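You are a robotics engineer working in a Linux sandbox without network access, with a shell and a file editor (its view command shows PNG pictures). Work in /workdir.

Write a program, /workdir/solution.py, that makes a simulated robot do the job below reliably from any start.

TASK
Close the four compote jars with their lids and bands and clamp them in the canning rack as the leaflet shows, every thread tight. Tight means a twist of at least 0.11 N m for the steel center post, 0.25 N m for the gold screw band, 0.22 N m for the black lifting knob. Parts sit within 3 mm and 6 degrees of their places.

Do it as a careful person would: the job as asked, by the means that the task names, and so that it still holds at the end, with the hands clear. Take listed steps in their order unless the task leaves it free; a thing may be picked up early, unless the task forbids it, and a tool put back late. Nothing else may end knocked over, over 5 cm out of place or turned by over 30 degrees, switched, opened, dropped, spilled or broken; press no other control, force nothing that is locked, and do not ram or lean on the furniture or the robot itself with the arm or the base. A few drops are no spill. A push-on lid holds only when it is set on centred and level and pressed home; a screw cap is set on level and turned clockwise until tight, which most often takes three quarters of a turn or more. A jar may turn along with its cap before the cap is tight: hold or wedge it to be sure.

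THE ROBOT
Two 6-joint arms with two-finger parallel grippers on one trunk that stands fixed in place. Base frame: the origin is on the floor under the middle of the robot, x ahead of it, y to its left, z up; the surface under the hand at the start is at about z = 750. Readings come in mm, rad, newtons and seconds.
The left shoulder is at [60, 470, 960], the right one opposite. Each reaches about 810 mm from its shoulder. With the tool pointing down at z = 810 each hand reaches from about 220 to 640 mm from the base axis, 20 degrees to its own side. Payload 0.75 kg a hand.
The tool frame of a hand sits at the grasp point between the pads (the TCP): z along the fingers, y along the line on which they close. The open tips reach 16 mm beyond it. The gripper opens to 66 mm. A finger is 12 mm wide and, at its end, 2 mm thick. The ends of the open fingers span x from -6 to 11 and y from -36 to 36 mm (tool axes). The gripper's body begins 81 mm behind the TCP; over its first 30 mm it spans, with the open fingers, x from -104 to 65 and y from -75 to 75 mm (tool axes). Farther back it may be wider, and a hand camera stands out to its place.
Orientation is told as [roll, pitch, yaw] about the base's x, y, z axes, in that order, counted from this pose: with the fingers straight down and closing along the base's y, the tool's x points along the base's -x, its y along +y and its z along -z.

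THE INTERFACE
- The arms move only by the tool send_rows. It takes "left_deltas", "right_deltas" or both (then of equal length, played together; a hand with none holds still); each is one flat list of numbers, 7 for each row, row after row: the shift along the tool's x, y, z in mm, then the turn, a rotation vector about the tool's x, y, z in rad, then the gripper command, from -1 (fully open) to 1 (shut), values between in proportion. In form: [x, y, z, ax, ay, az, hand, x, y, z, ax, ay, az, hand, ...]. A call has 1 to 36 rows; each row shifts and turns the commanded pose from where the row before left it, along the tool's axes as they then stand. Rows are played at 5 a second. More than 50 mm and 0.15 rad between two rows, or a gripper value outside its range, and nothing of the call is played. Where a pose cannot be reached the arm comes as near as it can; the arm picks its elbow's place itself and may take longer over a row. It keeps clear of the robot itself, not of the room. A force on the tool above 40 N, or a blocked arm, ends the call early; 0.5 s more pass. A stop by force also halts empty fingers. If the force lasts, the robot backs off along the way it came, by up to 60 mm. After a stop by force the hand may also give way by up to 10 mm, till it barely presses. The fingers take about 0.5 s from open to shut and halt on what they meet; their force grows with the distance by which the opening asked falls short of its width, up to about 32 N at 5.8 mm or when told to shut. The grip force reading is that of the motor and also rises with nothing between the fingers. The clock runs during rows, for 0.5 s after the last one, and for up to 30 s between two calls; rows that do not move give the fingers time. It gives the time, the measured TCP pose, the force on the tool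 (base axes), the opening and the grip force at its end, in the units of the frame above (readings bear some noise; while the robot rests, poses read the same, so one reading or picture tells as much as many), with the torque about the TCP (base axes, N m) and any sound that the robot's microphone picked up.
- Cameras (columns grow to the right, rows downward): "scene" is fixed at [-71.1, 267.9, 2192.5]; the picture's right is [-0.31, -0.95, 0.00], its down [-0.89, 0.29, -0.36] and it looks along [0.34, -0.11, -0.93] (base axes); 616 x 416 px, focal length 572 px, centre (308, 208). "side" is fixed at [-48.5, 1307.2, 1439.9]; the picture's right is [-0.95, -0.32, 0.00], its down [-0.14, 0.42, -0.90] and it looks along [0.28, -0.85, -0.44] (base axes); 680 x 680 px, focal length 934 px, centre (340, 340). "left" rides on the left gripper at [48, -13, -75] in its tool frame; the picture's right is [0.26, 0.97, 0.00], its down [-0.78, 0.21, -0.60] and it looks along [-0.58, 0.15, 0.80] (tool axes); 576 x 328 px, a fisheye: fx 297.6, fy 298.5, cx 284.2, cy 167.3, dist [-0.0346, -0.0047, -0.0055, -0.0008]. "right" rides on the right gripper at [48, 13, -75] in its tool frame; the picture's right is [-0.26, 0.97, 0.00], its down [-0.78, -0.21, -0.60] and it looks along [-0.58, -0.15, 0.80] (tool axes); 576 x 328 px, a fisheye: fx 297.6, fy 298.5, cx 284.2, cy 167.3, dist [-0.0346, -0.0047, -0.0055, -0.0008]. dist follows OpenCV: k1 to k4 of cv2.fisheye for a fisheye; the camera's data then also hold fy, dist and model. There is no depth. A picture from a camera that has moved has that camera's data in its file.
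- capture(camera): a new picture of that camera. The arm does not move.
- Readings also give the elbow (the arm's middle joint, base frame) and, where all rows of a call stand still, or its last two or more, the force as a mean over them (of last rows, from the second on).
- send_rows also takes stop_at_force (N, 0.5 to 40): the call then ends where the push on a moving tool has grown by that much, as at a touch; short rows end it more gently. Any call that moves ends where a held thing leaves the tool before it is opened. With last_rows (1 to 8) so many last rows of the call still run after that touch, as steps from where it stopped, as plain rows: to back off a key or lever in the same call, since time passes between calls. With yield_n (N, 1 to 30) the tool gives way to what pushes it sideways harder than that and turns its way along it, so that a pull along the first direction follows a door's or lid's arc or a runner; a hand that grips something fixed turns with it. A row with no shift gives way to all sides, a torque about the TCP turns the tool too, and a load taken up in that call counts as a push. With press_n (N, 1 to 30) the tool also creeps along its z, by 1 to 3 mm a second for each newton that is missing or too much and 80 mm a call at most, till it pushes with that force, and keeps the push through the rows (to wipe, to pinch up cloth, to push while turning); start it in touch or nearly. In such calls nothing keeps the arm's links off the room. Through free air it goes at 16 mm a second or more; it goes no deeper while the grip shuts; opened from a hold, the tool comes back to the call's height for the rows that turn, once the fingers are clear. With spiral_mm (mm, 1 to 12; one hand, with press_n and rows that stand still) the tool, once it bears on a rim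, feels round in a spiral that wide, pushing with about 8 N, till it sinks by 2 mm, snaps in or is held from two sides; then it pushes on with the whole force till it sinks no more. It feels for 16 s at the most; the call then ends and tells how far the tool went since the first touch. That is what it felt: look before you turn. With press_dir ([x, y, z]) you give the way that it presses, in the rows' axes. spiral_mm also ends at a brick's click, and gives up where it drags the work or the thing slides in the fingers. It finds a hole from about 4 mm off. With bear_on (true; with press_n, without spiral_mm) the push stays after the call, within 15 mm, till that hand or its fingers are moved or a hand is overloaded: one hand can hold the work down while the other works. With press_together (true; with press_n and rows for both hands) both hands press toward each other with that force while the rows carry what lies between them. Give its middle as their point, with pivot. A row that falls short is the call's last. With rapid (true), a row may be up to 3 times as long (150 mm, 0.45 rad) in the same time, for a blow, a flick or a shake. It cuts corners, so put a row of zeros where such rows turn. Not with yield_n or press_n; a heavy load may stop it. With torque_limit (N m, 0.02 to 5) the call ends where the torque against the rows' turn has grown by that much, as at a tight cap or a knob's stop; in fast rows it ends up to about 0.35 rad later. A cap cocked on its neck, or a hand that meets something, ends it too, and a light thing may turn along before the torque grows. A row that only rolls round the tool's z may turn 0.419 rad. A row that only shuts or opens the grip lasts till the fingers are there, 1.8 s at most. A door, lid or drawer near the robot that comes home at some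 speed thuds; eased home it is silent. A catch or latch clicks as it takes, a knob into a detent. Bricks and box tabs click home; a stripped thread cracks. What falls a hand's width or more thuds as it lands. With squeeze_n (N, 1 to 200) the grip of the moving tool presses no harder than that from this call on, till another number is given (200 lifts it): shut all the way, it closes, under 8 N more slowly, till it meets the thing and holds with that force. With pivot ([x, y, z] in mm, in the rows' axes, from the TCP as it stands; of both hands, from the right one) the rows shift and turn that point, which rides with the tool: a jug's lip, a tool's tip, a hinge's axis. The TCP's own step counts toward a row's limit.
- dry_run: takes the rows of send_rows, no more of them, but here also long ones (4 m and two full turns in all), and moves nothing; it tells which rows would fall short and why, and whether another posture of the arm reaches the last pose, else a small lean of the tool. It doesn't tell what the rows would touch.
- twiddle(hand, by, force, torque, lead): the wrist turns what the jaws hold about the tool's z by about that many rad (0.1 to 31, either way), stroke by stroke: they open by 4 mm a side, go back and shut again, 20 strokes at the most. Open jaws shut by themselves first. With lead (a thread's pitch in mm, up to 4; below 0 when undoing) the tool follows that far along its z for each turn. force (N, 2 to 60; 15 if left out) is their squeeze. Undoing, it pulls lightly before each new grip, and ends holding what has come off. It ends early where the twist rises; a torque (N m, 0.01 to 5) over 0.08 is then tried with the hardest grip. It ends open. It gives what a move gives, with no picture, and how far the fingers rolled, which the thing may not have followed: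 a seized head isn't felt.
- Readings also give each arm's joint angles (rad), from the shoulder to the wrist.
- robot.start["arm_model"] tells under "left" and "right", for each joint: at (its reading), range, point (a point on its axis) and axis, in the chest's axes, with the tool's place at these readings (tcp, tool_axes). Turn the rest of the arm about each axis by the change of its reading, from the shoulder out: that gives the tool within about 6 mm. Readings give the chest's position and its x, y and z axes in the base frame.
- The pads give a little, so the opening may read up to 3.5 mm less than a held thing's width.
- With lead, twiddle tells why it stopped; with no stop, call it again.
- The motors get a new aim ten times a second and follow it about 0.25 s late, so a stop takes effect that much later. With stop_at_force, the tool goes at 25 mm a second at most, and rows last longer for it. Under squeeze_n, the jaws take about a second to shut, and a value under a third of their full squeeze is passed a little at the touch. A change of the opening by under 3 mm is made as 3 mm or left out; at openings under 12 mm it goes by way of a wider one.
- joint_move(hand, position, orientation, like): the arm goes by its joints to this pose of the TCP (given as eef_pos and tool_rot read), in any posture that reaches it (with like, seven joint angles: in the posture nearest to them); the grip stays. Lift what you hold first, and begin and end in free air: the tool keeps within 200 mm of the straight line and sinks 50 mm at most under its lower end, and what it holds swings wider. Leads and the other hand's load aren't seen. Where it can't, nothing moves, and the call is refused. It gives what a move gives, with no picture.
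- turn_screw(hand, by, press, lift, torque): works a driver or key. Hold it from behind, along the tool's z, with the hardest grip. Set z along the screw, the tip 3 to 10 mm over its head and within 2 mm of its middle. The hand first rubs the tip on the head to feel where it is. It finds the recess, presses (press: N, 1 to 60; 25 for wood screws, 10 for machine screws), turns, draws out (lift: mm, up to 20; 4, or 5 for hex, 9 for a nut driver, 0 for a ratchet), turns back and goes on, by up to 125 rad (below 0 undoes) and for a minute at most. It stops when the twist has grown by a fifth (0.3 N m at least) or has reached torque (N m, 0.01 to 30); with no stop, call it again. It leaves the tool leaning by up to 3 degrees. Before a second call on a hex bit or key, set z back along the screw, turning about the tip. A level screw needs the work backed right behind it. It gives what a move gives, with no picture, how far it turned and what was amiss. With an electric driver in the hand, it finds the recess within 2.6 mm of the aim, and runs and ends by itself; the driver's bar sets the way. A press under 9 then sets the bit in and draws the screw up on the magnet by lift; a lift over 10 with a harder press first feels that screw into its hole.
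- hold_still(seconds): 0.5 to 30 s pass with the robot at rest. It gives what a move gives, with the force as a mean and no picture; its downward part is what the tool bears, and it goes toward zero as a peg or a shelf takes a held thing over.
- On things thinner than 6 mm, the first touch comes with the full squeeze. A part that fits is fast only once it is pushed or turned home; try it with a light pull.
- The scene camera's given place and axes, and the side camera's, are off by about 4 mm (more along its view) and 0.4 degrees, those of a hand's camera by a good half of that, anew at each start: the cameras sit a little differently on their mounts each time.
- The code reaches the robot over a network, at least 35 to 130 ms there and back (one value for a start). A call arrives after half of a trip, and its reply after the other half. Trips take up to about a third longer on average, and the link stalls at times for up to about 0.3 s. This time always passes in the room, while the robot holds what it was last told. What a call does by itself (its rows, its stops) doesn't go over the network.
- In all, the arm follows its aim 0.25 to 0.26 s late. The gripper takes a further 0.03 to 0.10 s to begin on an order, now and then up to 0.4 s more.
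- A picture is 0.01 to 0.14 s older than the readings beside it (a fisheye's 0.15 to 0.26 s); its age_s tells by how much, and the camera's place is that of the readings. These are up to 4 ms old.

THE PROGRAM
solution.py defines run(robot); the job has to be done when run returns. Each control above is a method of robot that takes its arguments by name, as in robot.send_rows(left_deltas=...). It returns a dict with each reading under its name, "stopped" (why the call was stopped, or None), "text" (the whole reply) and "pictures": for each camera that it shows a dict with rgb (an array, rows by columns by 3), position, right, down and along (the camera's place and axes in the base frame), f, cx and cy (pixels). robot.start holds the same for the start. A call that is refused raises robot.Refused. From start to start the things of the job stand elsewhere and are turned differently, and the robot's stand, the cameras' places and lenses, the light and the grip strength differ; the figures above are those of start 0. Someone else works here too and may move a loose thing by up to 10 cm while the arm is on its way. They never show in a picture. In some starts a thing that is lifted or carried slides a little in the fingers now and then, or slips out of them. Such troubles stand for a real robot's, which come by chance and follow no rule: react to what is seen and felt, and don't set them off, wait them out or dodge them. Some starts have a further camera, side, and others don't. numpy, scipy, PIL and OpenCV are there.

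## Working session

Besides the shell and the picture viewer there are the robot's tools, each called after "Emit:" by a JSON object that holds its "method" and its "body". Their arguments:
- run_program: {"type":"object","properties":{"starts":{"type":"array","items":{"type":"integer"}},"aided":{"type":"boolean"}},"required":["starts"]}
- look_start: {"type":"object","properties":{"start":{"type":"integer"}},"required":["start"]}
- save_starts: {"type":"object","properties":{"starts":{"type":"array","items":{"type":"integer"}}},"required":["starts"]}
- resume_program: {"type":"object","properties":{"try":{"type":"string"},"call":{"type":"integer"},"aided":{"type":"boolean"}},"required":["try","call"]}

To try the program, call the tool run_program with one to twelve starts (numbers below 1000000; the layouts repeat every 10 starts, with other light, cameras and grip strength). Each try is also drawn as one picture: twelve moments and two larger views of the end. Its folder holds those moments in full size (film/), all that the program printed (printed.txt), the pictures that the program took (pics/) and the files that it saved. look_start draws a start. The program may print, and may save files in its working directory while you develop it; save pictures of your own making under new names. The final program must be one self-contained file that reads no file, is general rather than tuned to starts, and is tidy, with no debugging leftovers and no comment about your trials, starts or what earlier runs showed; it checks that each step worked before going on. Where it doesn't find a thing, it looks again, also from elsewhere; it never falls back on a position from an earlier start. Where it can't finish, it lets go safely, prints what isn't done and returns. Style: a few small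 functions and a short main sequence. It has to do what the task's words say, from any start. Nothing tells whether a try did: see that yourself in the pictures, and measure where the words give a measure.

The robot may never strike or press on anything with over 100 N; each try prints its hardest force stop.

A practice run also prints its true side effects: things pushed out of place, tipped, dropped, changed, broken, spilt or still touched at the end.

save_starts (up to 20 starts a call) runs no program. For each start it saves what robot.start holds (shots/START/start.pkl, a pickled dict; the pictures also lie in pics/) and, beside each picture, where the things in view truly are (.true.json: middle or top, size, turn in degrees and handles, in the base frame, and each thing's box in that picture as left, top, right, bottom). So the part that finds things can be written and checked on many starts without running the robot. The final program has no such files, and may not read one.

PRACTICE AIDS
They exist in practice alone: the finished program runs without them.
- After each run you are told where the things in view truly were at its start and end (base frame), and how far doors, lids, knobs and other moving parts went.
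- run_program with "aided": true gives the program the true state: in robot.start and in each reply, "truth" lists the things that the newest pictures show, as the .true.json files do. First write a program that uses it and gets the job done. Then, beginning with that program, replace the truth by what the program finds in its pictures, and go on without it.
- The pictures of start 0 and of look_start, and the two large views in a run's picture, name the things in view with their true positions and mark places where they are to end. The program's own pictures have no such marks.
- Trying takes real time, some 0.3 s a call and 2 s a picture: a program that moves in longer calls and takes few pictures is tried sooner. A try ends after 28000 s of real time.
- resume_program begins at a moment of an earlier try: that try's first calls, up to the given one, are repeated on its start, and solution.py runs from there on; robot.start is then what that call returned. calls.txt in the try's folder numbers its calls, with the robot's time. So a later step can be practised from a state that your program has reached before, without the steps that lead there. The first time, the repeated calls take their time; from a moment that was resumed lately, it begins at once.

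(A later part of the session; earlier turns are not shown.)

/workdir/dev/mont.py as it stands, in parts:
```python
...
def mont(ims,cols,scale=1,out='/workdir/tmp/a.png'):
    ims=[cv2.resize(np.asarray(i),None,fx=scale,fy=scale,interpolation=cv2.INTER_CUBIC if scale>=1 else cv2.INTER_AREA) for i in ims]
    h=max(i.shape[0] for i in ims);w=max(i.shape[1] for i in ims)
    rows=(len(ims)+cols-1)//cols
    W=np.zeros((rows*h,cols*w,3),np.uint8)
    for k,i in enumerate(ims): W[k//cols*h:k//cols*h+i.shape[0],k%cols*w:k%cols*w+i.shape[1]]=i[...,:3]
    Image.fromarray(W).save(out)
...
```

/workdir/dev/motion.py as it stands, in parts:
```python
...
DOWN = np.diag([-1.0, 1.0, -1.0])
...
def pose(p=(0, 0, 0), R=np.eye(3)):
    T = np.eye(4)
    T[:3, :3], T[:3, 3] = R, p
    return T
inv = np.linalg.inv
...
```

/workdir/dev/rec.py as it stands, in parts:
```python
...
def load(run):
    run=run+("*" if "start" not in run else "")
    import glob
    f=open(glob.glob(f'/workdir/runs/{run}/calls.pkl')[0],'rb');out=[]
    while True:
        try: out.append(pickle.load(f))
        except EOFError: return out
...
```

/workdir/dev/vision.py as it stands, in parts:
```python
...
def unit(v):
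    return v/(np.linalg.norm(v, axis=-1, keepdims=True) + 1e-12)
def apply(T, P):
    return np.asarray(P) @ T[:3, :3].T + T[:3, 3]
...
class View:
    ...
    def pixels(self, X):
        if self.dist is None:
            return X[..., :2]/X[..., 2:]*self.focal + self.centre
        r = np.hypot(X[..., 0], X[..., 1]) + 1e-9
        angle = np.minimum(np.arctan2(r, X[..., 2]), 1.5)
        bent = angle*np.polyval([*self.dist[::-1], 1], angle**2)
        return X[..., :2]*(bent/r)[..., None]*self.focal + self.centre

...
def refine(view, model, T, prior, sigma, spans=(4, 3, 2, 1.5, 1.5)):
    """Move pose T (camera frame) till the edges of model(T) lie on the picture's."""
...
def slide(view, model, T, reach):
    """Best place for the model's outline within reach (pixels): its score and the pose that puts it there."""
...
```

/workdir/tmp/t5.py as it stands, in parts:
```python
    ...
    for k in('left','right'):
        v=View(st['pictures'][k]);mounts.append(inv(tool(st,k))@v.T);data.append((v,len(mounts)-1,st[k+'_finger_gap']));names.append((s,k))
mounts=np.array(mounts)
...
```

```bash
cd /workdir; cat dev/vision.py dev/rec.py dev/mont.py; cat tmp/t6.py; cat solution.py
```

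```text
from motion import *
from collections import namedtuple

def unit(v):
    return v/(np.linalg.norm(v, axis=-1, keepdims=True) + 1e-12)
def apply(T, P):
    return np.asarray(P) @ T[:3, :3].T + T[:3, 3]
def nudge(d):
    return pose(d[:3], rot(d[3:]))
def offset(T):
    return np.r_[T[:3, 3], rotvec(T[:3, :3])]

class View:
    def __init__(self, picture):
        self.rgb = picture['rgb']
        axes = np.array([picture['right'], picture['down'], picture['along']]).T
        self.T = pose(picture['position'], Rotation.from_matrix(axes).as_matrix())
        self.focal = np.array([picture['f'], picture.get('fy', picture['f'])])
        self.dist = picture.get('dist')
        self.centre = np.array([picture['cx'], picture['cy']]) - (0.5 if self.dist is None else 0)
        self.size = np.array(self.rgb.shape[1::-1])
        self.free = np.zeros(self.rgb.shape[:2], np.uint8)
        self.free[3:-3, 3:-3] = 1
        if self.dist is not None:
            v, u = np.indices(self.free.shape)
            self.free[np.hypot(u - self.centre[0], v - self.centre[1]) > 0.985*self.focal[0]] = 0
        self.tone = cv2.GaussianBlur(np.sqrt(self.rgb + np.float32(8))*20, (0, 0), 0.8)
        self.slope = [cv2.Sobel(self.tone, cv2.CV_32F, *d, scale=1/8) for d in ((1, 0), (0, 1))]
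        self._maps = None

    def pixels(self, X):
        if self.dist is None:
            return X[..., :2]/X[..., 2:]*self.focal + self.centre
        r = np.hypot(X[..., 0], X[..., 1]) + 1e-9
        angle = np.minimum(np.arctan2(r, X[..., 2]), 1.5)
        bent = angle*np.polyval([*self.dist[::-1], 1], angle**2)
        return X[..., :2]*(bent/r)[..., None]*self.focal + self.centre

    def rays(self, uv):
        d = (np.asarray(uv, float) - self.centre)/self.focal
        if self.dist is None:
            return unit(np.concatenate([d, np.ones_like(d[..., :1])], -1))
        bent = angle = np.linalg.norm(d, axis=-1, keepdims=True) + 1e-9
        for _ in range(8):
            angle = bent/np.polyval([*self.dist[::-1], 1], angle**2)
        return np.concatenate([d*np.sin(angle)/bent, np.cos(angle)], -1)

    def sample(self, image, uv, blend=cv2.INTER_LINEAR):
        flat = np.asarray(uv, np.float32).reshape(-1, 2)
        n = len(flat)
        flat = np.concatenate([flat, np.zeros((-n % 512 + 512, 2), np.float32)]).reshape(-1, 512, 2)
        out = cv2.remap(image, flat, None, blend)
        return out.reshape((-1,) + image.shape[2:])[:n].reshape(np.shape(uv)[:-1] + image.shape[2:])

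    def sees(self, uv):
        return self.sample(self.free, uv, cv2.INTER_NEAREST) > 0

    def edge_maps(self):
        """Edge strength across each of eight directions."""
        if self._maps is None:
            self._maps = []
            for a in np.arange(8)*np.pi/8:
                across = np.linalg.norm(np.cos(a)*self.slope[0] + np.sin(a)*self.slope[1], axis=2)
                along = np.linalg.norm(np.sin(a)*self.slope[0] - np.cos(a)*self.slope[1], axis=2)
                self._maps.append(cv2.GaussianBlur((np.maximum(across - along, 0)/(across + 8)).astype(np.float32), (0, 0), 0.8))
        return self._maps

    def trace(self, X, D):
        """Pixels and picture normals of edge points X with directions D (camera frame)."""
        uv = self.pixels(X)
        return uv, unit(self.pixels(X + 0.05*D) - uv)[:, ::-1]*[1, -1]

    def match(self, uv, normal, span):
        """Offset along each normal to the likeliest edge, and that edge's strength."""
        steps = np.arange(-span - 0.5, span + 0.51, 0.5)
        tangent = normal[:, ::-1]*[1, -1]
        at = uv[:, None, None] + normal[:, None, None]*steps[:, None, None] + tangent[:, None, None]*np.array([-1., 0, 1])[:, None]
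        gx, gy = (self.sample(g, at).mean(2) for g in self.slope)
        power = np.linalg.norm(gx*normal[:, None, :1] + gy*normal[:, None, 1:], axis=2)
        cross = np.linalg.norm(gx*tangent[:, None, :1] + gy*tangent[:, None, 1:], axis=2)
        a, b, c = power[:, :-2], power[:, 1:-1], power[:, 2:]
        worth = ((b >= a) & (b > c) & (b > 2*cross[:, 1:-1]))*b/(b + 8)
        i = (worth*np.exp(-0.7*(steps[1:-1]/span)**2)).argmax(1)
        k = np.arange(len(uv))
        a, b, c = a[k, i], b[k, i], c[k, i]
        return steps[1:-1][i] + 0.25*np.clip((a - c)/np.minimum(a - 2*b + c, -1e-6), -1, 1), worth[k, i]

Solid = namedtuple('Solid', 'profile sides at turn', defaults=(0, (0, 0), 0))

def solid_edges(solid, eye):
    """Points and directions of the rims and outlines of a turned or six-sided solid that face the eye."""
    r, z = np.array(solid.profile, float).T
    base = np.array([*solid.at, 0.0])
    eye = eye - base
    dr, dz = np.diff(r), np.diff(z)
    P, D = [], []
    for k in range(1, len(r) - 1):
        n = 6*int(np.clip(r[k]/2.2, 2, 16))
        a = solid.turn + 2*np.pi*(np.arange(n) + 0.5)/n - np.pi/6
        facing = solid.turn + (np.arange(n)*6//n)*np.pi/3 if solid.sides else a
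        out = np.c_[np.cos(facing), np.sin(facing), 0*a]
        p = np.c_[np.cos(a), np.sin(a), 0*a]*(r[k]/np.cos(a - facing))[:, None] + [0, 0, z[k]]
        front = [((eye - p)*(out*dz[j] - [0, 0, dr[j]])).sum(1) > 0 for j in (k - 1, k)]
        convex = dr[k - 1]*dz[k] - dz[k - 1]*dr[k] > 0
        keep = front[0] | front[1] if convex else front[0] & front[1]
        P.append(p[keep])
        D.append(np.cross([0, 0, 1.0], out[keep]))
    for k in np.flatnonzero(dz > 5):
        if solid.sides:
            a = solid.turn + np.pi/6 + np.arange(6)*np.pi/3
            shown = lambda b: eye[0]*np.cos(b) + eye[1]*np.sin(b) > r[k]
            a, radius = a[shown(a - np.pi/6) | shown(a + np.pi/6)], r[k]/np.cos(np.pi/6)
        else:
            d = np.hypot(eye[0], eye[1])
            a, radius = np.arctan2(eye[1], eye[0]) + np.array([-1, 1] if d > 1.2*r[k] else [])*np.arccos(min(r[k]/d, 1)), r[k]
        for b in a:
            h = np.arange(z[k] + 1.5, z[k + 1] - 1, 3)
            P.append(np.c_[radius*np.cos(b) + 0*h, radius*np.sin(b) + 0*h, h])
            D.append(np.tile([0, 0, 1.0], (len(h), 1)))
    return np.concatenate(P) + base, np.concatenate(D)

def hidden(shape, P, eye, margin=-0.5):
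    """Which points P a shape hides from the eye (all in the shape's frame)."""
    out = np.zeros(len(P), bool)
    d = eye - P
    rise = np.where(np.abs(d[:, 2]) < 1e-6, 1e-6, d[:, 2])
    for solid in shape:
        for (r0, z0), (r1, z1) in zip(solid.profile, solid.profile[1:]):
            if z1 > z0:
                ends = np.sort([(z0 - min(margin, 0)/5 - P[:, 2])/rise, (z1 + min(margin, 0)/5 - P[:, 2])/rise], axis=0).clip(0, 1)
                flat = P[:, :2] - solid.at
                t = np.clip(-(flat*d[:, :2]).sum(1)/((d[:, :2]**2).sum(1) + 1e-9), *ends)
                near = flat + t[:, None]*d[:, :2]
                if solid.sides:
                    a = solid.turn + np.arange(3)*np.pi/3
                    size = np.abs(near @ [np.cos(a), np.sin(a)]).max(1)
                else:
                    size = np.linalg.norm(near, axis=1)
                out |= (ends[1] > ends[0]) & (size < min(r0, r1) + margin)
    return out

def edges(group, T, screens=()):
    """Visible edges of a group of (shape, pose) that stands at T in the camera's frame; screens hide them."""
    eye = inv(T)[:3, 3]
    P, D = [], []
    for shape, S in group:
        for solid in shape:
            p, d = solid_edges(solid, apply(inv(S), eye))
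            P.append(apply(S, p))
            D.append(d @ S[:3, :3].T)
    P, D = np.concatenate(P), np.concatenate(D)
    keep = np.ones(len(P), bool)
    for shape, S, margin in [(*g, -0.5) for g in group] + [(shape, inv(T) @ S, 2.0) for shape, S in screens]:
        keep &= ~hidden(shape, apply(inv(S), P), apply(inv(S), eye), margin)
    return P[keep], D[keep]

Fit = namedtuple('Fit', 'T share count spread')

def refine(view, model, T, prior, sigma, spans=(4, 3, 2, 1.5, 1.5)):
    """Move pose T (camera frame) till the edges of model(T) lie on the picture's."""
    stiff = 1/np.asarray(sigma, float)**2
    for span in spans:
        P, D = model(T)
        uv, normal = view.trace(apply(T, P), D @ T[:3, :3].T)
        keep = view.sees(uv)
        if keep.sum() < 8:
            return Fit(T, 0.0, 0, np.asarray(sigma, float))
        P, uv, normal = P[keep], uv[keep], normal[keep]
        miss, worth = view.match(uv, normal, span)
        X = apply(T, P)
        G = np.stack([((view.pixels(X + 0.01*axis) - uv)*normal).sum(1)*100 for axis in T[:3, :3].T], 1)
        J = np.c_[G, np.cross(P, G)]
        step = np.zeros(6)
        for _ in range(4):
            left = miss - J @ step
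            weight = worth/(1 + (left/(0.3*span))**2)**2*2
            H = J.T @ (J*weight[:, None]) + np.diag(stiff)
            step = np.linalg.solve(H, J.T @ (weight*miss) - stiff*offset(inv(prior) @ T))
        T = T @ nudge(step)
    good = (np.abs(left) < 0.7) & (worth > 0.2)
    return Fit(T, good.mean(), int(good.sum()), np.sqrt(np.diag(inv(H))))

def slide(view, model, T, reach):
    """Best place for the model's outline within reach (pixels): its score and the pose that puts it there."""
    P, D = model(T)
    uv, normal = view.trace(apply(T, P), D @ T[:3, :3].T)
    keep = view.sees(uv)
    if keep.sum() < 8:
        return 0.0, T
    bins = np.round(np.arctan2(normal[:, 1], normal[:, 0])*8/np.pi).astype(int) % 8
    maps = [np.pad(np.where(view.free, m, 0.1), reach, constant_values=0.1) for m in view.edge_maps()]
    total = sum(maps[b][v:v + 2*reach + 1, u:u + 2*reach + 1] for (u, v), b in zip(np.round(uv[keep]).astype(int), bins[keep]))
    best = np.array(np.unravel_index(total.argmax(), total.shape))[::-1] - reach
    middle = apply(T, P[keep].mean(0))
    shift = view.rays(view.pixels(middle) + best)*np.linalg.norm(middle) - middle
    return total.max()/(keep.sum() + 8), pose(shift) @ T
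"""records every call of the robot for offline study"""
import pickle,time,sys,builtins
import numpy as np
np.set_printoptions(precision=2,suppress=True,linewidth=200)
class Rec:
    def __init__(s,robot):
        s._r=robot; s.start=robot.start; s.Refused=robot.Refused; s.calls=[]; s.n=0; s.f=open('log.txt','w'); s.extra={}
        s.pk=open('calls.pkl','wb'); pickle.dump(('start',{},robot.start,None),s.pk)
    def __getattr__(s,name):
        def f(**k):
            t=time.time()
            o=getattr(s._r,name)(**k); s.n+=1
            pickle.dump((name,k,o,dict(s.extra)),s.pk); s.pk.flush()
            return o
        return f
    def log(s,*a):
        print(f'[{s.n}]',*a,file=s.f,flush=True)
def load(run):
    run=run+("*" if "start" not in run else "")
    import glob
    f=open(glob.glob(f'/workdir/runs/{run}/calls.pkl')[0],'rb');out=[]
    while True:
        try: out.append(pickle.load(f))
        except EOFError: return out
def notes(o):
    return [l for l in o['text'].split('\n') if not l.startswith(('left','right','chest','time_s','stops so'))] or ''
import sys,glob,numpy as np,cv2
from PIL import Image
def mont(ims,cols,scale=1,out='/workdir/tmp/a.png'):
    ims=[cv2.resize(np.asarray(i),None,fx=scale,fy=scale,interpolation=cv2.INTER_CUBIC if scale>=1 else cv2.INTER_AREA) for i in ims]
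    h=max(i.shape[0] for i in ims);w=max(i.shape[1] for i in ims)
    rows=(len(ims)+cols-1)//cols
    W=np.zeros((rows*h,cols*w,3),np.uint8)
    for k,i in enumerate(ims): W[k//cols*h:k//cols*h+i.shape[0],k%cols*w:k%cols*w+i.shape[1]]=i[...,:3]
    Image.fromarray(W).save(out)
if __name__=='__main__':
    run=glob.glob('/workdir/runs/'+sys.argv[1]+'*')[0]
    fs=[f for n in sys.argv[4:] for f in sorted(glob.glob(f'{run}/pics/{n}*.png'))]
    ims=[]
    for f in fs:
        im=np.array(Image.open(f).convert('RGB'))
        if 'left' in f or 'right' in f: im=im[::-1,::-1].copy()
        cv2.putText(im,f.split('/')[-1][:-4],(2,12),0,0.4,(0,255,0),1)
        ims.append(im)
    mont(ims,int(sys.argv[2]),float(sys.argv[3]))
import sys; sys.path.insert(0,'/workdir/dev')
from vision import *; from mont import mont
import pickle
from scipy.optimize import least_squares
np.set_printoptions(precision=2,suppress=True,linewidth=200)
data,mounts,names=pickle.load(open('tmp/fing.pkl','rb'))
def lines(g,gap):
    A,B,B2,C,Dd=g[0:3],g[3:6],g[6:9],np.r_[g[9:11],-35],np.r_[g[11:13],-10]
    P=[];D=[]
    for s in(1,-1):
        for a,b,n in((A,C,22),(A,B,6),(B2,Dd,16)):
            t=np.linspace(.2,.8,n)[:,None] if n<10 else np.linspace(.08,1,n)[:,None]
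            P.append((a+(b-a)*t+[0,gap/2,0])*[1,s,1]);D.append(np.tile(unit(b-a)*[1,s,1],(n,1)))
    return np.concatenate(P),np.concatenate(D)
g=np.array([-4,0,16, 8,0,16, 8,1.5,16, -18.5,5, 14.5,11.])
TT=[inv(m) for m in mounts]   # tool in camera
sig=[2.2]*3+[.004]*3
def flip(d): return d
for it in range(9):
    obs=[]
    for i,(v,m,gap) in enumerate(data):
        model=lambda T:lines(g,gap)
        if it<4:
            if i<40:
                best=None
                for dz in(-4,-2,0,2,4):
                    T=pose([0,0,dz])@inv(mounts[m]); s,T=slide(v,model,T,16)
                    if best is None or s>best[0]:best=(s,T)
                # keep orientation
                TT[m]=best[1]
        if i<40:
            # prior about the camera, not the tool: small angle * lever
            f=refine(v,model,TT[m],inv(mounts[m]),sig,(6,4,3,2,1.5) if it<5 else (2,1.5));TT[m]=f.T
            if it==8 and i%4<2: print(names[m],inv(f.T)[:3,3]-mounts[m][:3,3],np.degrees(offset(mounts[m]@f.T)[3:]),round(f.share,2),f.spread[:3])
        P,D=model(0);uv,n=v.trace(apply(TT[m],P),D@TT[m][:3,:3].T)
        miss,w=v.match(uv,n,6 if it<4 else 2);w=w*v.sees(uv)
        obs.append((uv+n*miss[:,None],n,w))
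    def res(x):
        gg=x[:13];d=x[13:].reshape(-1,6);out=[]
        for (v,m,gap),(t,n,w) in zip(data,obs):
            out.append(((v.pixels(apply(TT[m]@nudge(d[m]),lines(gg,gap)[0]))-t)*n).sum(1)*np.sqrt(w))
        pr=[offset(mounts[m]@TT[m]@nudge(d[m]))/sig*.4 for m in range(40)]
        return np.concatenate(out+pr+[(gg-g)*.05,[(gg[2]-gg[5])*3,(gg[5]-gg[8])*3,(gg[1]-gg[4])*3,(gg[3]-gg[6])*3]])
    from scipy.sparse import lil_matrix
    n=len(obs[0][2]);S=lil_matrix((len(res(np.r_[g,np.zeros(240)])),253));S[:,:13]=1
    for i,(v,m,gap) in enumerate(data): S[i*n:(i+1)*n,13+6*m:19+6*m]=1
    for m in range(40): S[len(data)*n+6*m:len(data)*n+6*m+6,13+6*m:19+6*m]=1
    r=least_squares(res,np.r_[g,np.zeros(240)],jac_sparsity=S,loss='cauchy',f_scale=1.5 if it<4 else .5,x_scale=np.r_[np.ones(13),np.tile([1,1,1,.01,.01,.01],40)],max_nfev=12)
    g=r.x[:13]
    for m in range(40): TT[m]=TT[m]@nudge(r.x[13+6*m:19+6*m])
    print(it,g,np.median(np.abs(r.fun)))
d=np.array([inv(TT[m])[:3,3] for m in range(40)]);print(d[::2].mean(0),d[1::2].mean(0),d[::2].std(0),(d-mounts[:,:3,3]).std(0))
print('start8 left',d[16]-mounts[16][:3,3])
ims=[]
for i in(16,17,41,43):
    v,m,gap=data[i];im=cv2.resize((255*(v.rgb/255.)**.6).astype(np.uint8),None,fx=2,fy=2,interpolation=cv2.INTER_CUBIC)
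    for q in v.pixels(apply(TT[m],lines(g,gap)[0])): cv2.circle(im,tuple((q*2+.5).round().astype(int)),1,(0,255,0),-1)
    ims.append(im[::-1,::-1])
mont(ims[:4],2,.6)
import sys; sys.path.insert(0,'/workdir/dev')
from motion import *; from rec import *
def run(robot):
    robot=Rec(robot)
    L=Arm(robot,'left');R=Arm(robot,'right')
    def go(a,T,n=1,**k):
        for i in range(n): ok=a.go(T,**k)
        robot.log(a.side[0],T[:3,3],'err',a.read[:3,3]-T[:3,3],'lag',np.degrees(a.aim-a.q),a.gap,a.force,notes(a.reply))
        robot.extra[a.side]=a.read
        return ok
    def shot(a,tag):
        robot.extra['tag']=tag; return robot.capture(camera=a.side)
    def grip(a,g): a.grip=g; a.play([],rest=4); robot.log('gap',a.gap,a.reply[a.side+'_finger_force'])
    def up(a,z): go(a,pose([*a.read[:2,3],z],a.read[:3,:3]))
    for a in (L,R):
        q=a.q.copy();a.resync();a.aim=q
    def Y(p,yaw): return pose(p,rot_z(yaw)@DOWN)
    go(L,Y([400,250,1000],0))
    # right camera looks along +y
    def eye(p,yaw,pitch,dist):
        look=rot_z(yaw)@[np.cos(pitch),0,np.sin(pitch)]
        Rr=rot_z(yaw+.15)@rot_y(-(pitch+np.pi/2-.62))@DOWN
        return pose(np.array(p)-look*dist-Rr@[48,13,-75],Rr)
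    go(R,Y([400,-200,1000],1.2))
    P=np.array([400,130,930.])
    go(R,eye(P+[0,0,20],1.57,0,235),2)
    go(L,Y(P,0),2);shot(R,'fingers side');shot(L,'own')
    go(L,Y(P,-1.57),2);shot(R,'fingers front')
    for g in (-.6,-.2,.2,.6,.9): grip(L,g);shot(L,'own')
    shot(R,'fingers front');grip(L,-1)
    go(L,Y(P,1.57),2);shot(R,'fingers back')
    for name,c,z,yaw in (('post',[378,120],810,0),('jar',[347,202],805,np.radians(36-30)),('band',[338,50],782,0),('collar',[466,332],781,0),('plate',[381,598],784,0),('lid',[325,-107],782,0)):
        if name=='lid':
            go(L,Y([400,300,1000],0));go(R,Y([325,-107,900],0));go(R,Y([325,-107,820],0),2);go(R,Y([325,-107,z],0),2,step=8);grip(R,1);up(R,850);go(R,Y([370,10,850],0));go(R,Y([370,10,z+1],0),2,step=10);grip(R,-1);up(R,900);go(R,Y([400,-200,1000],1.2))
            c=[370,10]
        go(R,eye(P,1.57,0,400))
        go(L,Y([*c,930],yaw));go(L,Y([*c,z+55],yaw),2);shot(L,name+' before');go(L,Y([*c,z],yaw),2,step=8);T=L.read.copy();shot(L,name+' around')
        grip(L,1);up(L,930);shot(L,name+' held')
        go(L,Y(P,-1.2),2)
        go(R,eye(P+[0,0,-5],1.57,0,175 if name=='plate' else 150),2);shot(R,name+' side')
        go(R,eye(P+[0,0,-15],1.57,.3,175 if name=='plate' else 150),2);shot(R,name+' under')
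        go(R,eye(P,1.57,0,400))
        go(L,Y([*c,930],yaw));go(L,pose(T[:3,3]+[0,0,30],T[:3,:3]));go(L,T,2,step=8);grip(L,-1);up(L,930)
```

```bash
cd /workdir; ls runs/007_start18/pics | tr '\n' ' '; python3 - <<'E'
import sys; sys.path.insert(0,'dev')
from rec import *; from mont import mont
import cv2
c=load('007')
ims=[]
for n,k,o,e in c:
    if n=='capture' and e['tag'].endswith(('side','under')) and not e['tag'].startswith('fing'):
        p=o['pictures'][k['camera']]; im=p['rgb'][::-1,::-1]
        im=cv2.resize(im[60:270,170:410],None,fx=2,fy=2,interpolation=cv2.INTER_CUBIC); cv2.putText(im,e['tag'],(4,16),0,.6,(0,255,0),2); ims.append(im)
mont(ims,4,.85)
E
```

```text
000_left.json 000_left.png 000_right.json 000_right.png 000_scene.json 000_scene.png 000_side.json 000_side.png 011_right.json 011_right.png 012_left.json 012_left.png 016_right.json 016_right.png 018_left.json 018_left.png 020_left.json 020_left.png 022_left.json 022_left.png 025_left.json 025_left.png 027_left.json 027_left.png 028_right.json 028_right.png 033_right.json 033_right.png 039_left.json 039_left.png 043_left.json 043_left.png 046_left.json 046_left.png 052_right.json 052_right.png 056_right.json 056_right.png 071_left.json 071_left.png 074_left.json 074_left.png 078_left.json 078_left.png 084_right.json 084_right.png 088_right.json 088_right.png 103_left.json 103_left.png 106_left.json 106_left.png 110_left.json 110_left.png 116_right.json 116_right.png 119_right.json 119_right.png 134_left.json 134_left.png 137_left.json 137_left.png 141_left.json 141_left.png 147_right.json 147_right.png 150_right.json 150_right.png 164_left.json 164_left.png 167_left.json 167_left.png 170_left.json 170_left.png 176_right.json 176_right.png 179_right.json 179_right.png 209_left.json 209_left.png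 212_left.json 212_left.png 215_left.json 215_left.png 221_right.json 221_right.png 224_right.json 224_right.png 
```

View /workdir/tmp/a.png

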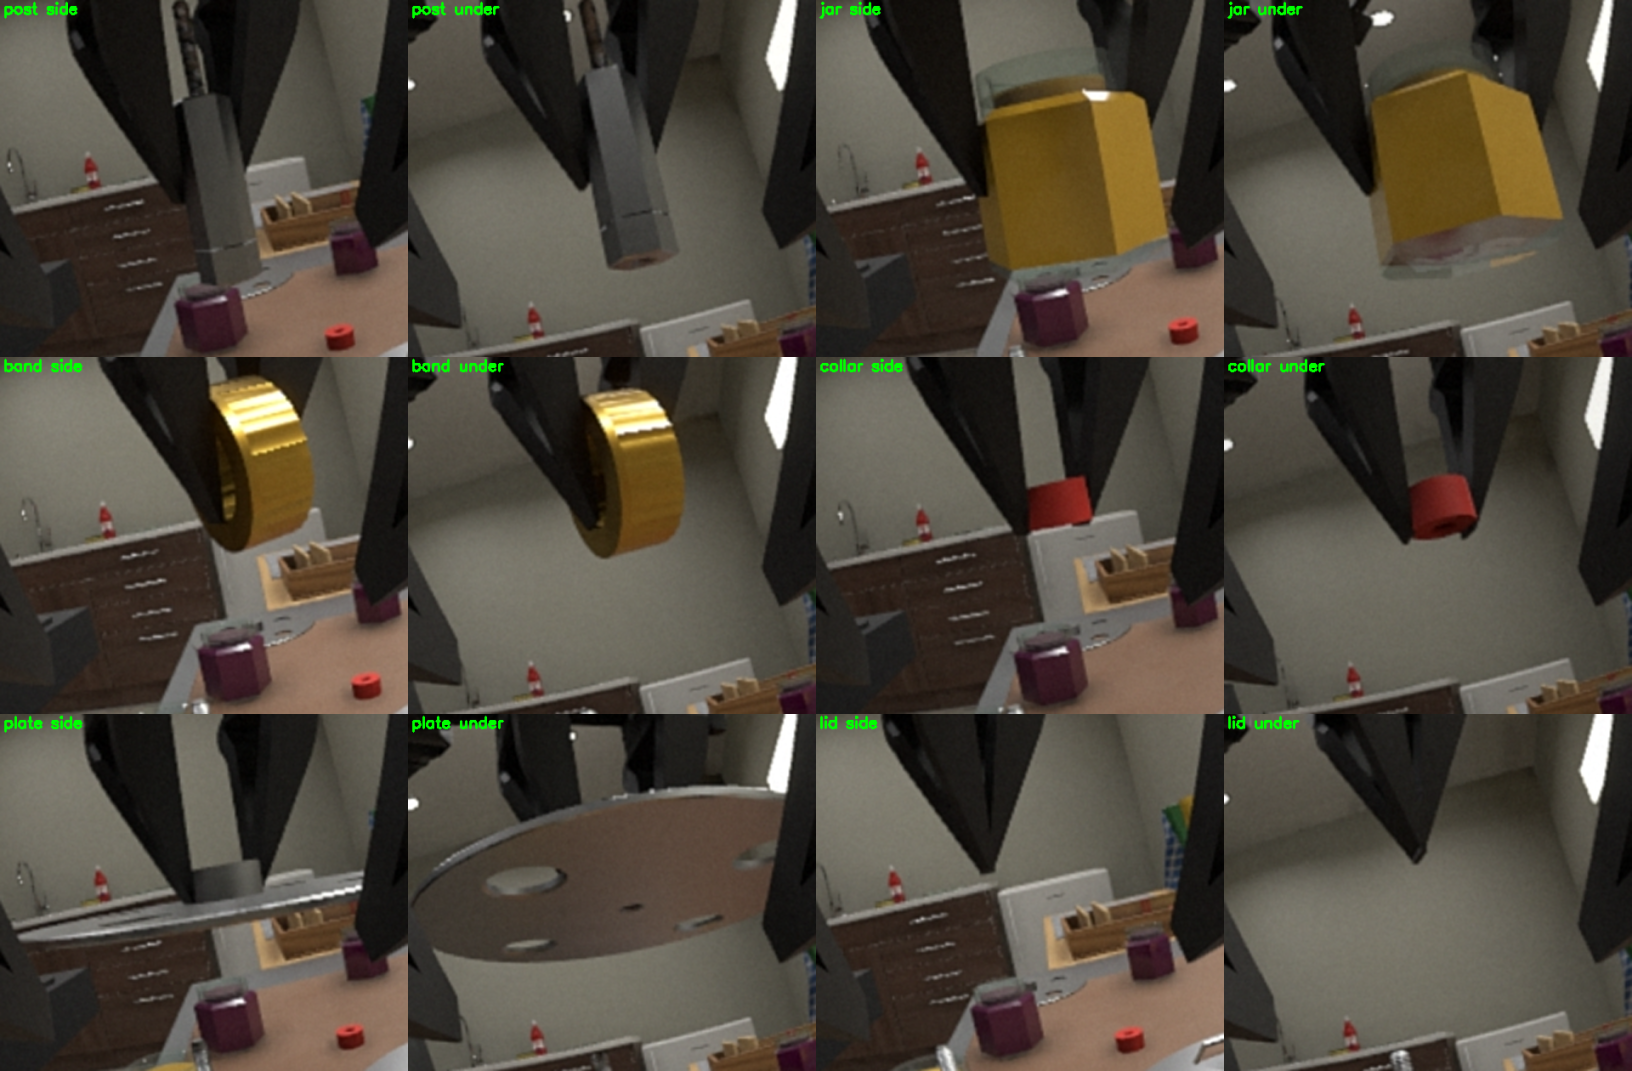

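View /workdir/start0/pics/000_scene.png

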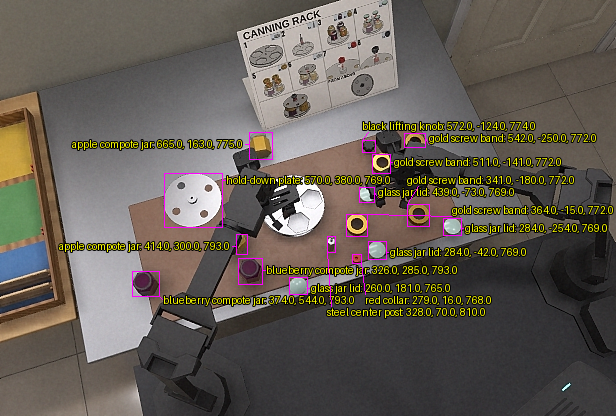

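```bash
cd /workdir; python3 - <<'E'
import sys; sys.path.insert(0,'dev')
from rec import *; from mont import mont
import cv2
for r in ('006_start1','006_start11','006_start14'):
    c=load(r)
    print(r,[(i,k['camera'][0],e.get('tag')) for i,(n,k,o,e) in enumerate(c) if n=='capture'])
    print(c[0][2]['truth'][0]); print([ (k,type(v).__name__) for k,v in c[-1][3].items()])
c=load('006_start1')
ims=[]
for n,k,o,e in c:
    if n=='capture' and k['camera']!='scene':
        p=o['pictures'][k['camera']]; im=p['rgb'][::-1,::-1].copy()
        cv2.putText(im,e['tag'],(4,16),0,.6,(0,255,0),2); ims.append(im)
mont(ims[:16],4,.75)
E
```

```text
006_start1 [(5, 's', None), (7, 's', None), (11, 'l', 'apple compote jar'), (17, 'l', 'glass jar lid'), (19, 'l', 'glass jar lid'), (21, 'l', 'glass jar lid'), (27, 'l', 'blueberry compote jar'), (33, 'r', 'glass jar lid'), (39, 'l', 'apple compote jar'), (45, 'r', 'glass jar lid'), (51, 'l', 'blueberry compote jar'), (53, 'l', 'blueberry compote jar'), (55, 'l', 'blueberry compote jar'), (57, 'l', 'blueberry compote jar low'), (63, 'r', 'glass jar lid'), (69, 'l', 'hold-down plate'), (71, 'l', 'hold-down plate'), (73, 'l', 'hold-down plate'), (79, 'l', 'red collar'), (85, 'l', 'steel center post'), (87, 'l', 'steel center post'), (89, 'l', 'steel center post'), (91, 'l', 'steel center post low'), (97, 'r', 'gold screw band'), (99, 'r', 'gold screw band'), (101, 'r', 'gold screw band'), (103, 'r', 'gold screw band low'), (109, 'r', 'gold screw band'), (115, 'r', 'gold screw band'), (121, 'r', 'gold screw band'), (127, 'r', 'black lifting knob')]
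{'name': 'apple compote jar', 'centre': [282.0, 340.0, 793.0], 'size': [50.0, 58.0, 62.0], 'yaw': 81.0, 'tilt': 0, 'foot_top_z': [762.0, 824.0]}
[('left', 'ndarray'), ('right', 'ndarray'), ('tag', 'str')]
006_start11 [(5, 's', None), (7, 's', None), (11, 'l', 'apple compote jar'), (17, 'l', 'glass jar lid'), (19, 'l', 'glass jar lid'), (21, 'l', 'glass jar lid'), (27, 'l', 'blueberry compote jar'), (33, 'r', 'glass jar lid'), (39, 'l', 'apple compote jar'), (45, 'r', 'glass jar lid'), (51, 'l', 'blueberry compote jar'), (53, 'l', 'blueberry compote jar'), (55, 'l', 'blueberry compote jar'), (57, 'l', 'blueberry compote jar low'), (63, 'r', 'glass jar lid'), (69, 'l', 'hold-down plate'), (71, 'l', 'hold-down plate'), (73, 'l', 'hold-down plate'), (79, 'l', 'red collar'), (85, 'l', 'steel center post'), (87, 'l', 'steel center post'), (89, 'l', 'steel center post'), (91, 'l', 'steel center post low'), (97, 'r', 'gold screw band'), (99, 'r', 'gold screw band'), (101, 'r', 'gold screw band'), (103, 'r', 'gold screw band low'), (109, 'r', 'gold screw band'), (115, 'r', 'gold screw band'), (121, 'r', 'gold screw band'), (127, 'r', 'black lifting knob')]
{'name': 'apple compote jar', 'centre': [282.0, 340.0, 793.0], 'size': [50.0, 58.0, 62.0], 'yaw': 81.0, 'tilt': 0, 'foot_top_z': [762.0, 824.0]}
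[('left', 'ndarray'), ('right', 'ndarray'), ('tag', 'str')]
006_start14 [(5, 's', None), (7, 's', None), (11, 'l', 'apple compote jar'), (13, 'l', 'apple compote jar'), (15, 'l', 'apple compote jar'), (17, 'l', 'apple compote jar low'), (23, 'r', 'glass jar lid'), (25, 'r', 'glass jar lid'), (27, 'r', 'glass jar lid'), (29, 'r', 'glass jar lid low'), (35, 'l', 'blueberry compote jar'), (37, 'l', 'blueberry compote jar'), (39, 'l', 'blueberry compote jar'), (41, 'l', 'blueberry compote jar low'), (47, 'r', 'glass jar lid'), (53, 'l', 'apple compote jar'), (59, 'r', 'glass jar lid'), (65, 'l', 'blueberry compote jar'), (71, 'r', 'glass jar lid'), (77, 'l', 'hold-down plate'), (79, 'l', 'hold-down plate'), (81, 'l', 'hold-down plate'), (83, 'l', 'hold-down plate low'), (89, 'r', 'red collar'), (91, 'r', 'red collar'), (93, 'r', 'red collar'), (99, 'r', 'steel center post'), (101, 'r', 'steel center post'), (103, 'r', 'steel center post'), (105, 'r', 'steel center post low'), (111, 'r', 'gold screw band'), (113, 'r', 'gold screw band'), (115, 'r', 'gold screw band'), (117, 'r', 'gold screw band low'), (123, 'r', 'gold screw band'), (129, 'r', 'gold screw band'), (135, 'r', 'gold screw band'), (141, 'r', 'black lifting knob')]
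{'name': 'apple compote jar', 'centre': [488.0, 130.0, 793.0], 'size': [50.0, 58.0, 62.0], 'yaw': -80.0, 'tilt': 0, 'foot_top_z': [762.0, 824.0]}
[('left', 'ndarray'), ('right', 'ndarray'), ('tag', 'str')]
```

View /workdir/tmp/a.png

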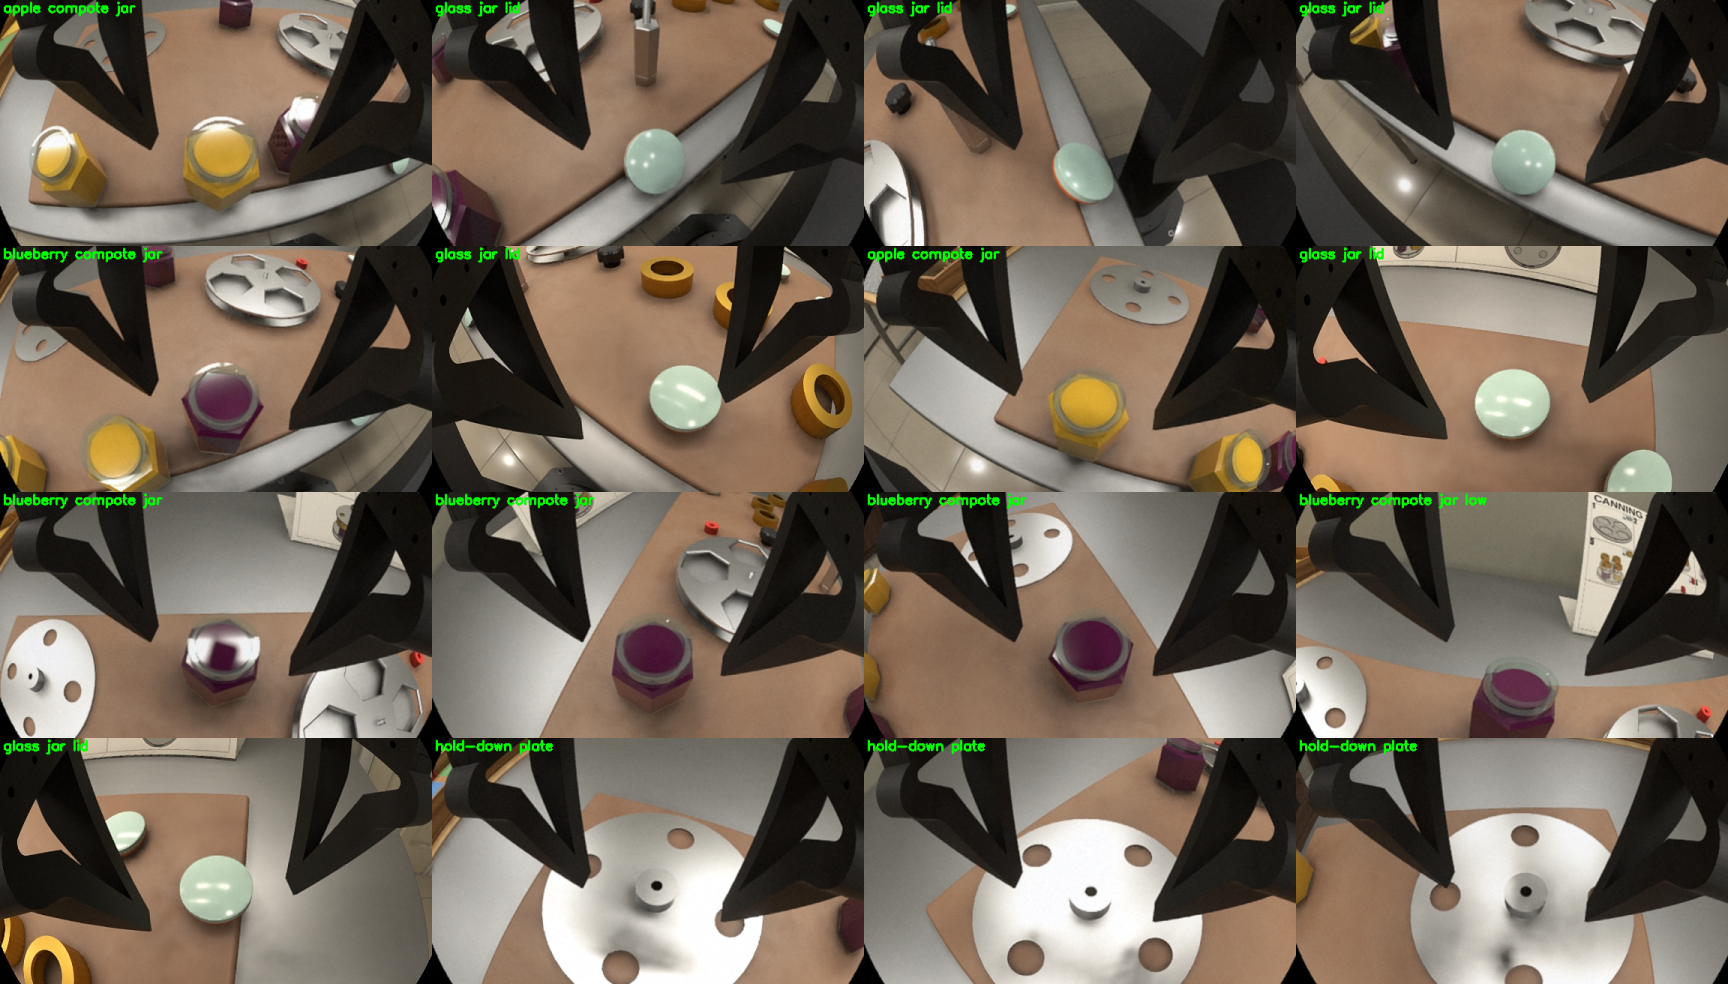

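```bash
cd /workdir; python3 - <<'E'
import sys; sys.path.insert(0,'dev')
from rec import *; from mont import mont
import cv2
ims=[]
for r,idx in (('006_start1',(19,79,85,91,97,103,127)),('006_start14',(17,29,89,117,141)),('006_start11',(127,103,57))):
    c=load(r)
    for i in idx:
        n,k,o,e=c[i]
        p=o['pictures'][k['camera']]; im=p['rgb'][::-1,::-1]
        im=cv2.resize(im[120:328,205:395],None,fx=2,fy=2,interpolation=cv2.INTER_CUBIC)
        cv2.putText(im,e['tag'],(4,16),0,.6,(0,255,0),2); ims.append(im)
mont(ims,5,.9)
E
```

```text
(no output)
```

View /workdir/tmp/a.png

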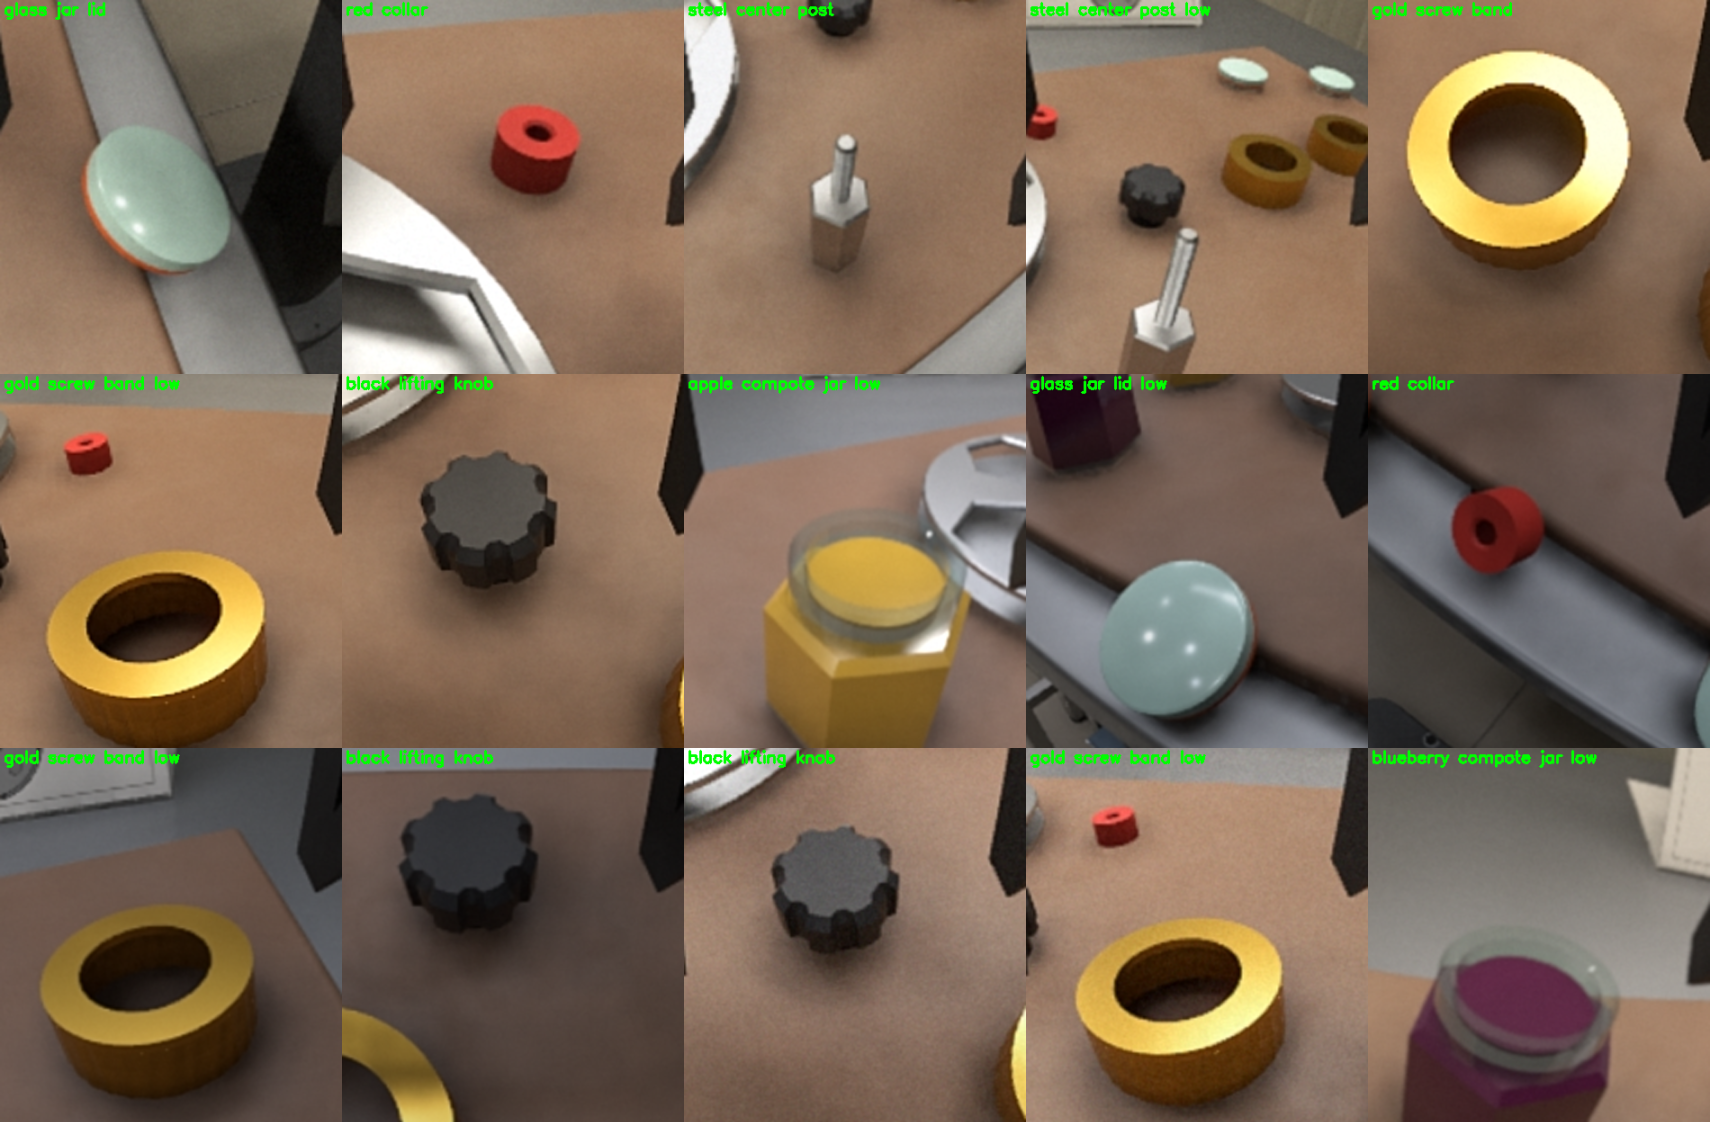

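```bash
cd /workdir; cat > dev/parts.py <<'E'
from vision import *

def finger_edges(gap):
    ends = [((-1.43, 0, 16.2), (-19.04, 4.63, -35), 22), ((0.5, 0.04, 16.2), (6.2, 0.04, 16.2), 6),
            ((8.34, 1.69, 16.2), (14.07, 11.27, -10), 16)]
    P = np.concatenate([np.linspace(a, b, n + 1)[1:] for a, b, n in ends]) + [0, gap/2, 0]
    D = np.concatenate([np.tile(unit(np.subtract(b, a)), (n, 1)) for a, b, n in ends])
    return np.r_[P, P*[1, -1, 1]], np.r_[D, D*[1, -1, 1]]

FINGER = np.array([(-1.5, 0, 16.2), (8.4, 0, 16.2), (8.4, 1.8, 16.2), (-1.5, 1.8, 16.2), (-27.6, 6.9, -60), (-27.6, 30, -60),
                   (17, 16, -21), (27, 25, -30), (27, 25, -60), (27, 6, -60)])

def mask_fingers(view, mount, gap):
    for side in (1, -1):
        P = (FINGER + [0, gap/2, 0])*[1, side, 1]
        uv = view.pixels(apply(inv(mount), np.linspace(P[:, None], P[None], 9)))
        for a in range(len(P)):
            for b in range(a):
                cv2.fillPoly(view.free, [np.round(np.r_[uv[:, a, b], uv[:, b, 4 if a != 4 else 0], uv[:, 4 if a != 4 else 0, a]]).astype(np.int32)], 0)
    view.free = cv2.erode(view.free, np.ones((7, 7), np.uint8))

def calibrate(view, given, gap):
    model = lambda T: finger_edges(gap)
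    T = max((slide(view, model, pose([0, 0, dz]) @ inv(given), 16) for dz in range(-4, 5, 2)), key=lambda s: s[0])[1]
    return refine(view, model, T, inv(given), [2.2]*3 + [0.004]*3, (6, 4, 3, 2, 1.5))
E
cat > tmp/t7.py <<'E'
import sys; sys.path.insert(0,'/workdir/dev')
from parts import *; from rec import *; from mont import mont
def toolpose(o,s): return pose(o[s+'_eef_pos'],Rotation.from_euler('xyz',o[s+'_tool_rot']).as_matrix()@DOWN)
c=load('007');st=c[0][2];M={}
for s in('left','right'):
    v=View(st['pictures'][s]);f=calibrate(v,inv(toolpose(st,s))@v.T,st[s+'_finger_gap']);M[s]=inv(f.T);print(M[s][:3,3],f.share)
ims=[]
for n,k,o,e in c:
    if n=='capture' and e['tag'] in('own','jar held','post held','collar held','plate held','plate before') :
        s=k['camera'];v=View(o['pictures'][s]);t=time.time();mask_fingers(v,M[s],o[s+'_finger_gap']);print(time.time()-t)
        im=(255*(v.rgb/255.)**.6).astype(np.uint8)
        cs,_=cv2.findContours(v.free,cv2.RETR_LIST,cv2.CHAIN_APPROX_NONE);cv2.drawContours(im,cs,-1,(0,255,0),1);ims.append(im[::-1,::-1])
mont(ims,3,.9)
E
python3 tmp/t7.py
```

```text
[ 49.58 -12.22 -76.19] 0.9659090909090909
[ 44.71  12.64 -74.31] 0.9772727272727273Traceback (most recent call last):
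  File "/workdir/tmp/t7.py", line 10, in <module>
    s=k['camera'];v=View(o['pictures'][s]);t=time.time();mask_fingers(v,M[s],o[s+'_finger_gap']);print(time.time()-t)
                                                                             ~^^^^^^^^^^^^^^^^^
KeyError: 'left_finger_gap'
```

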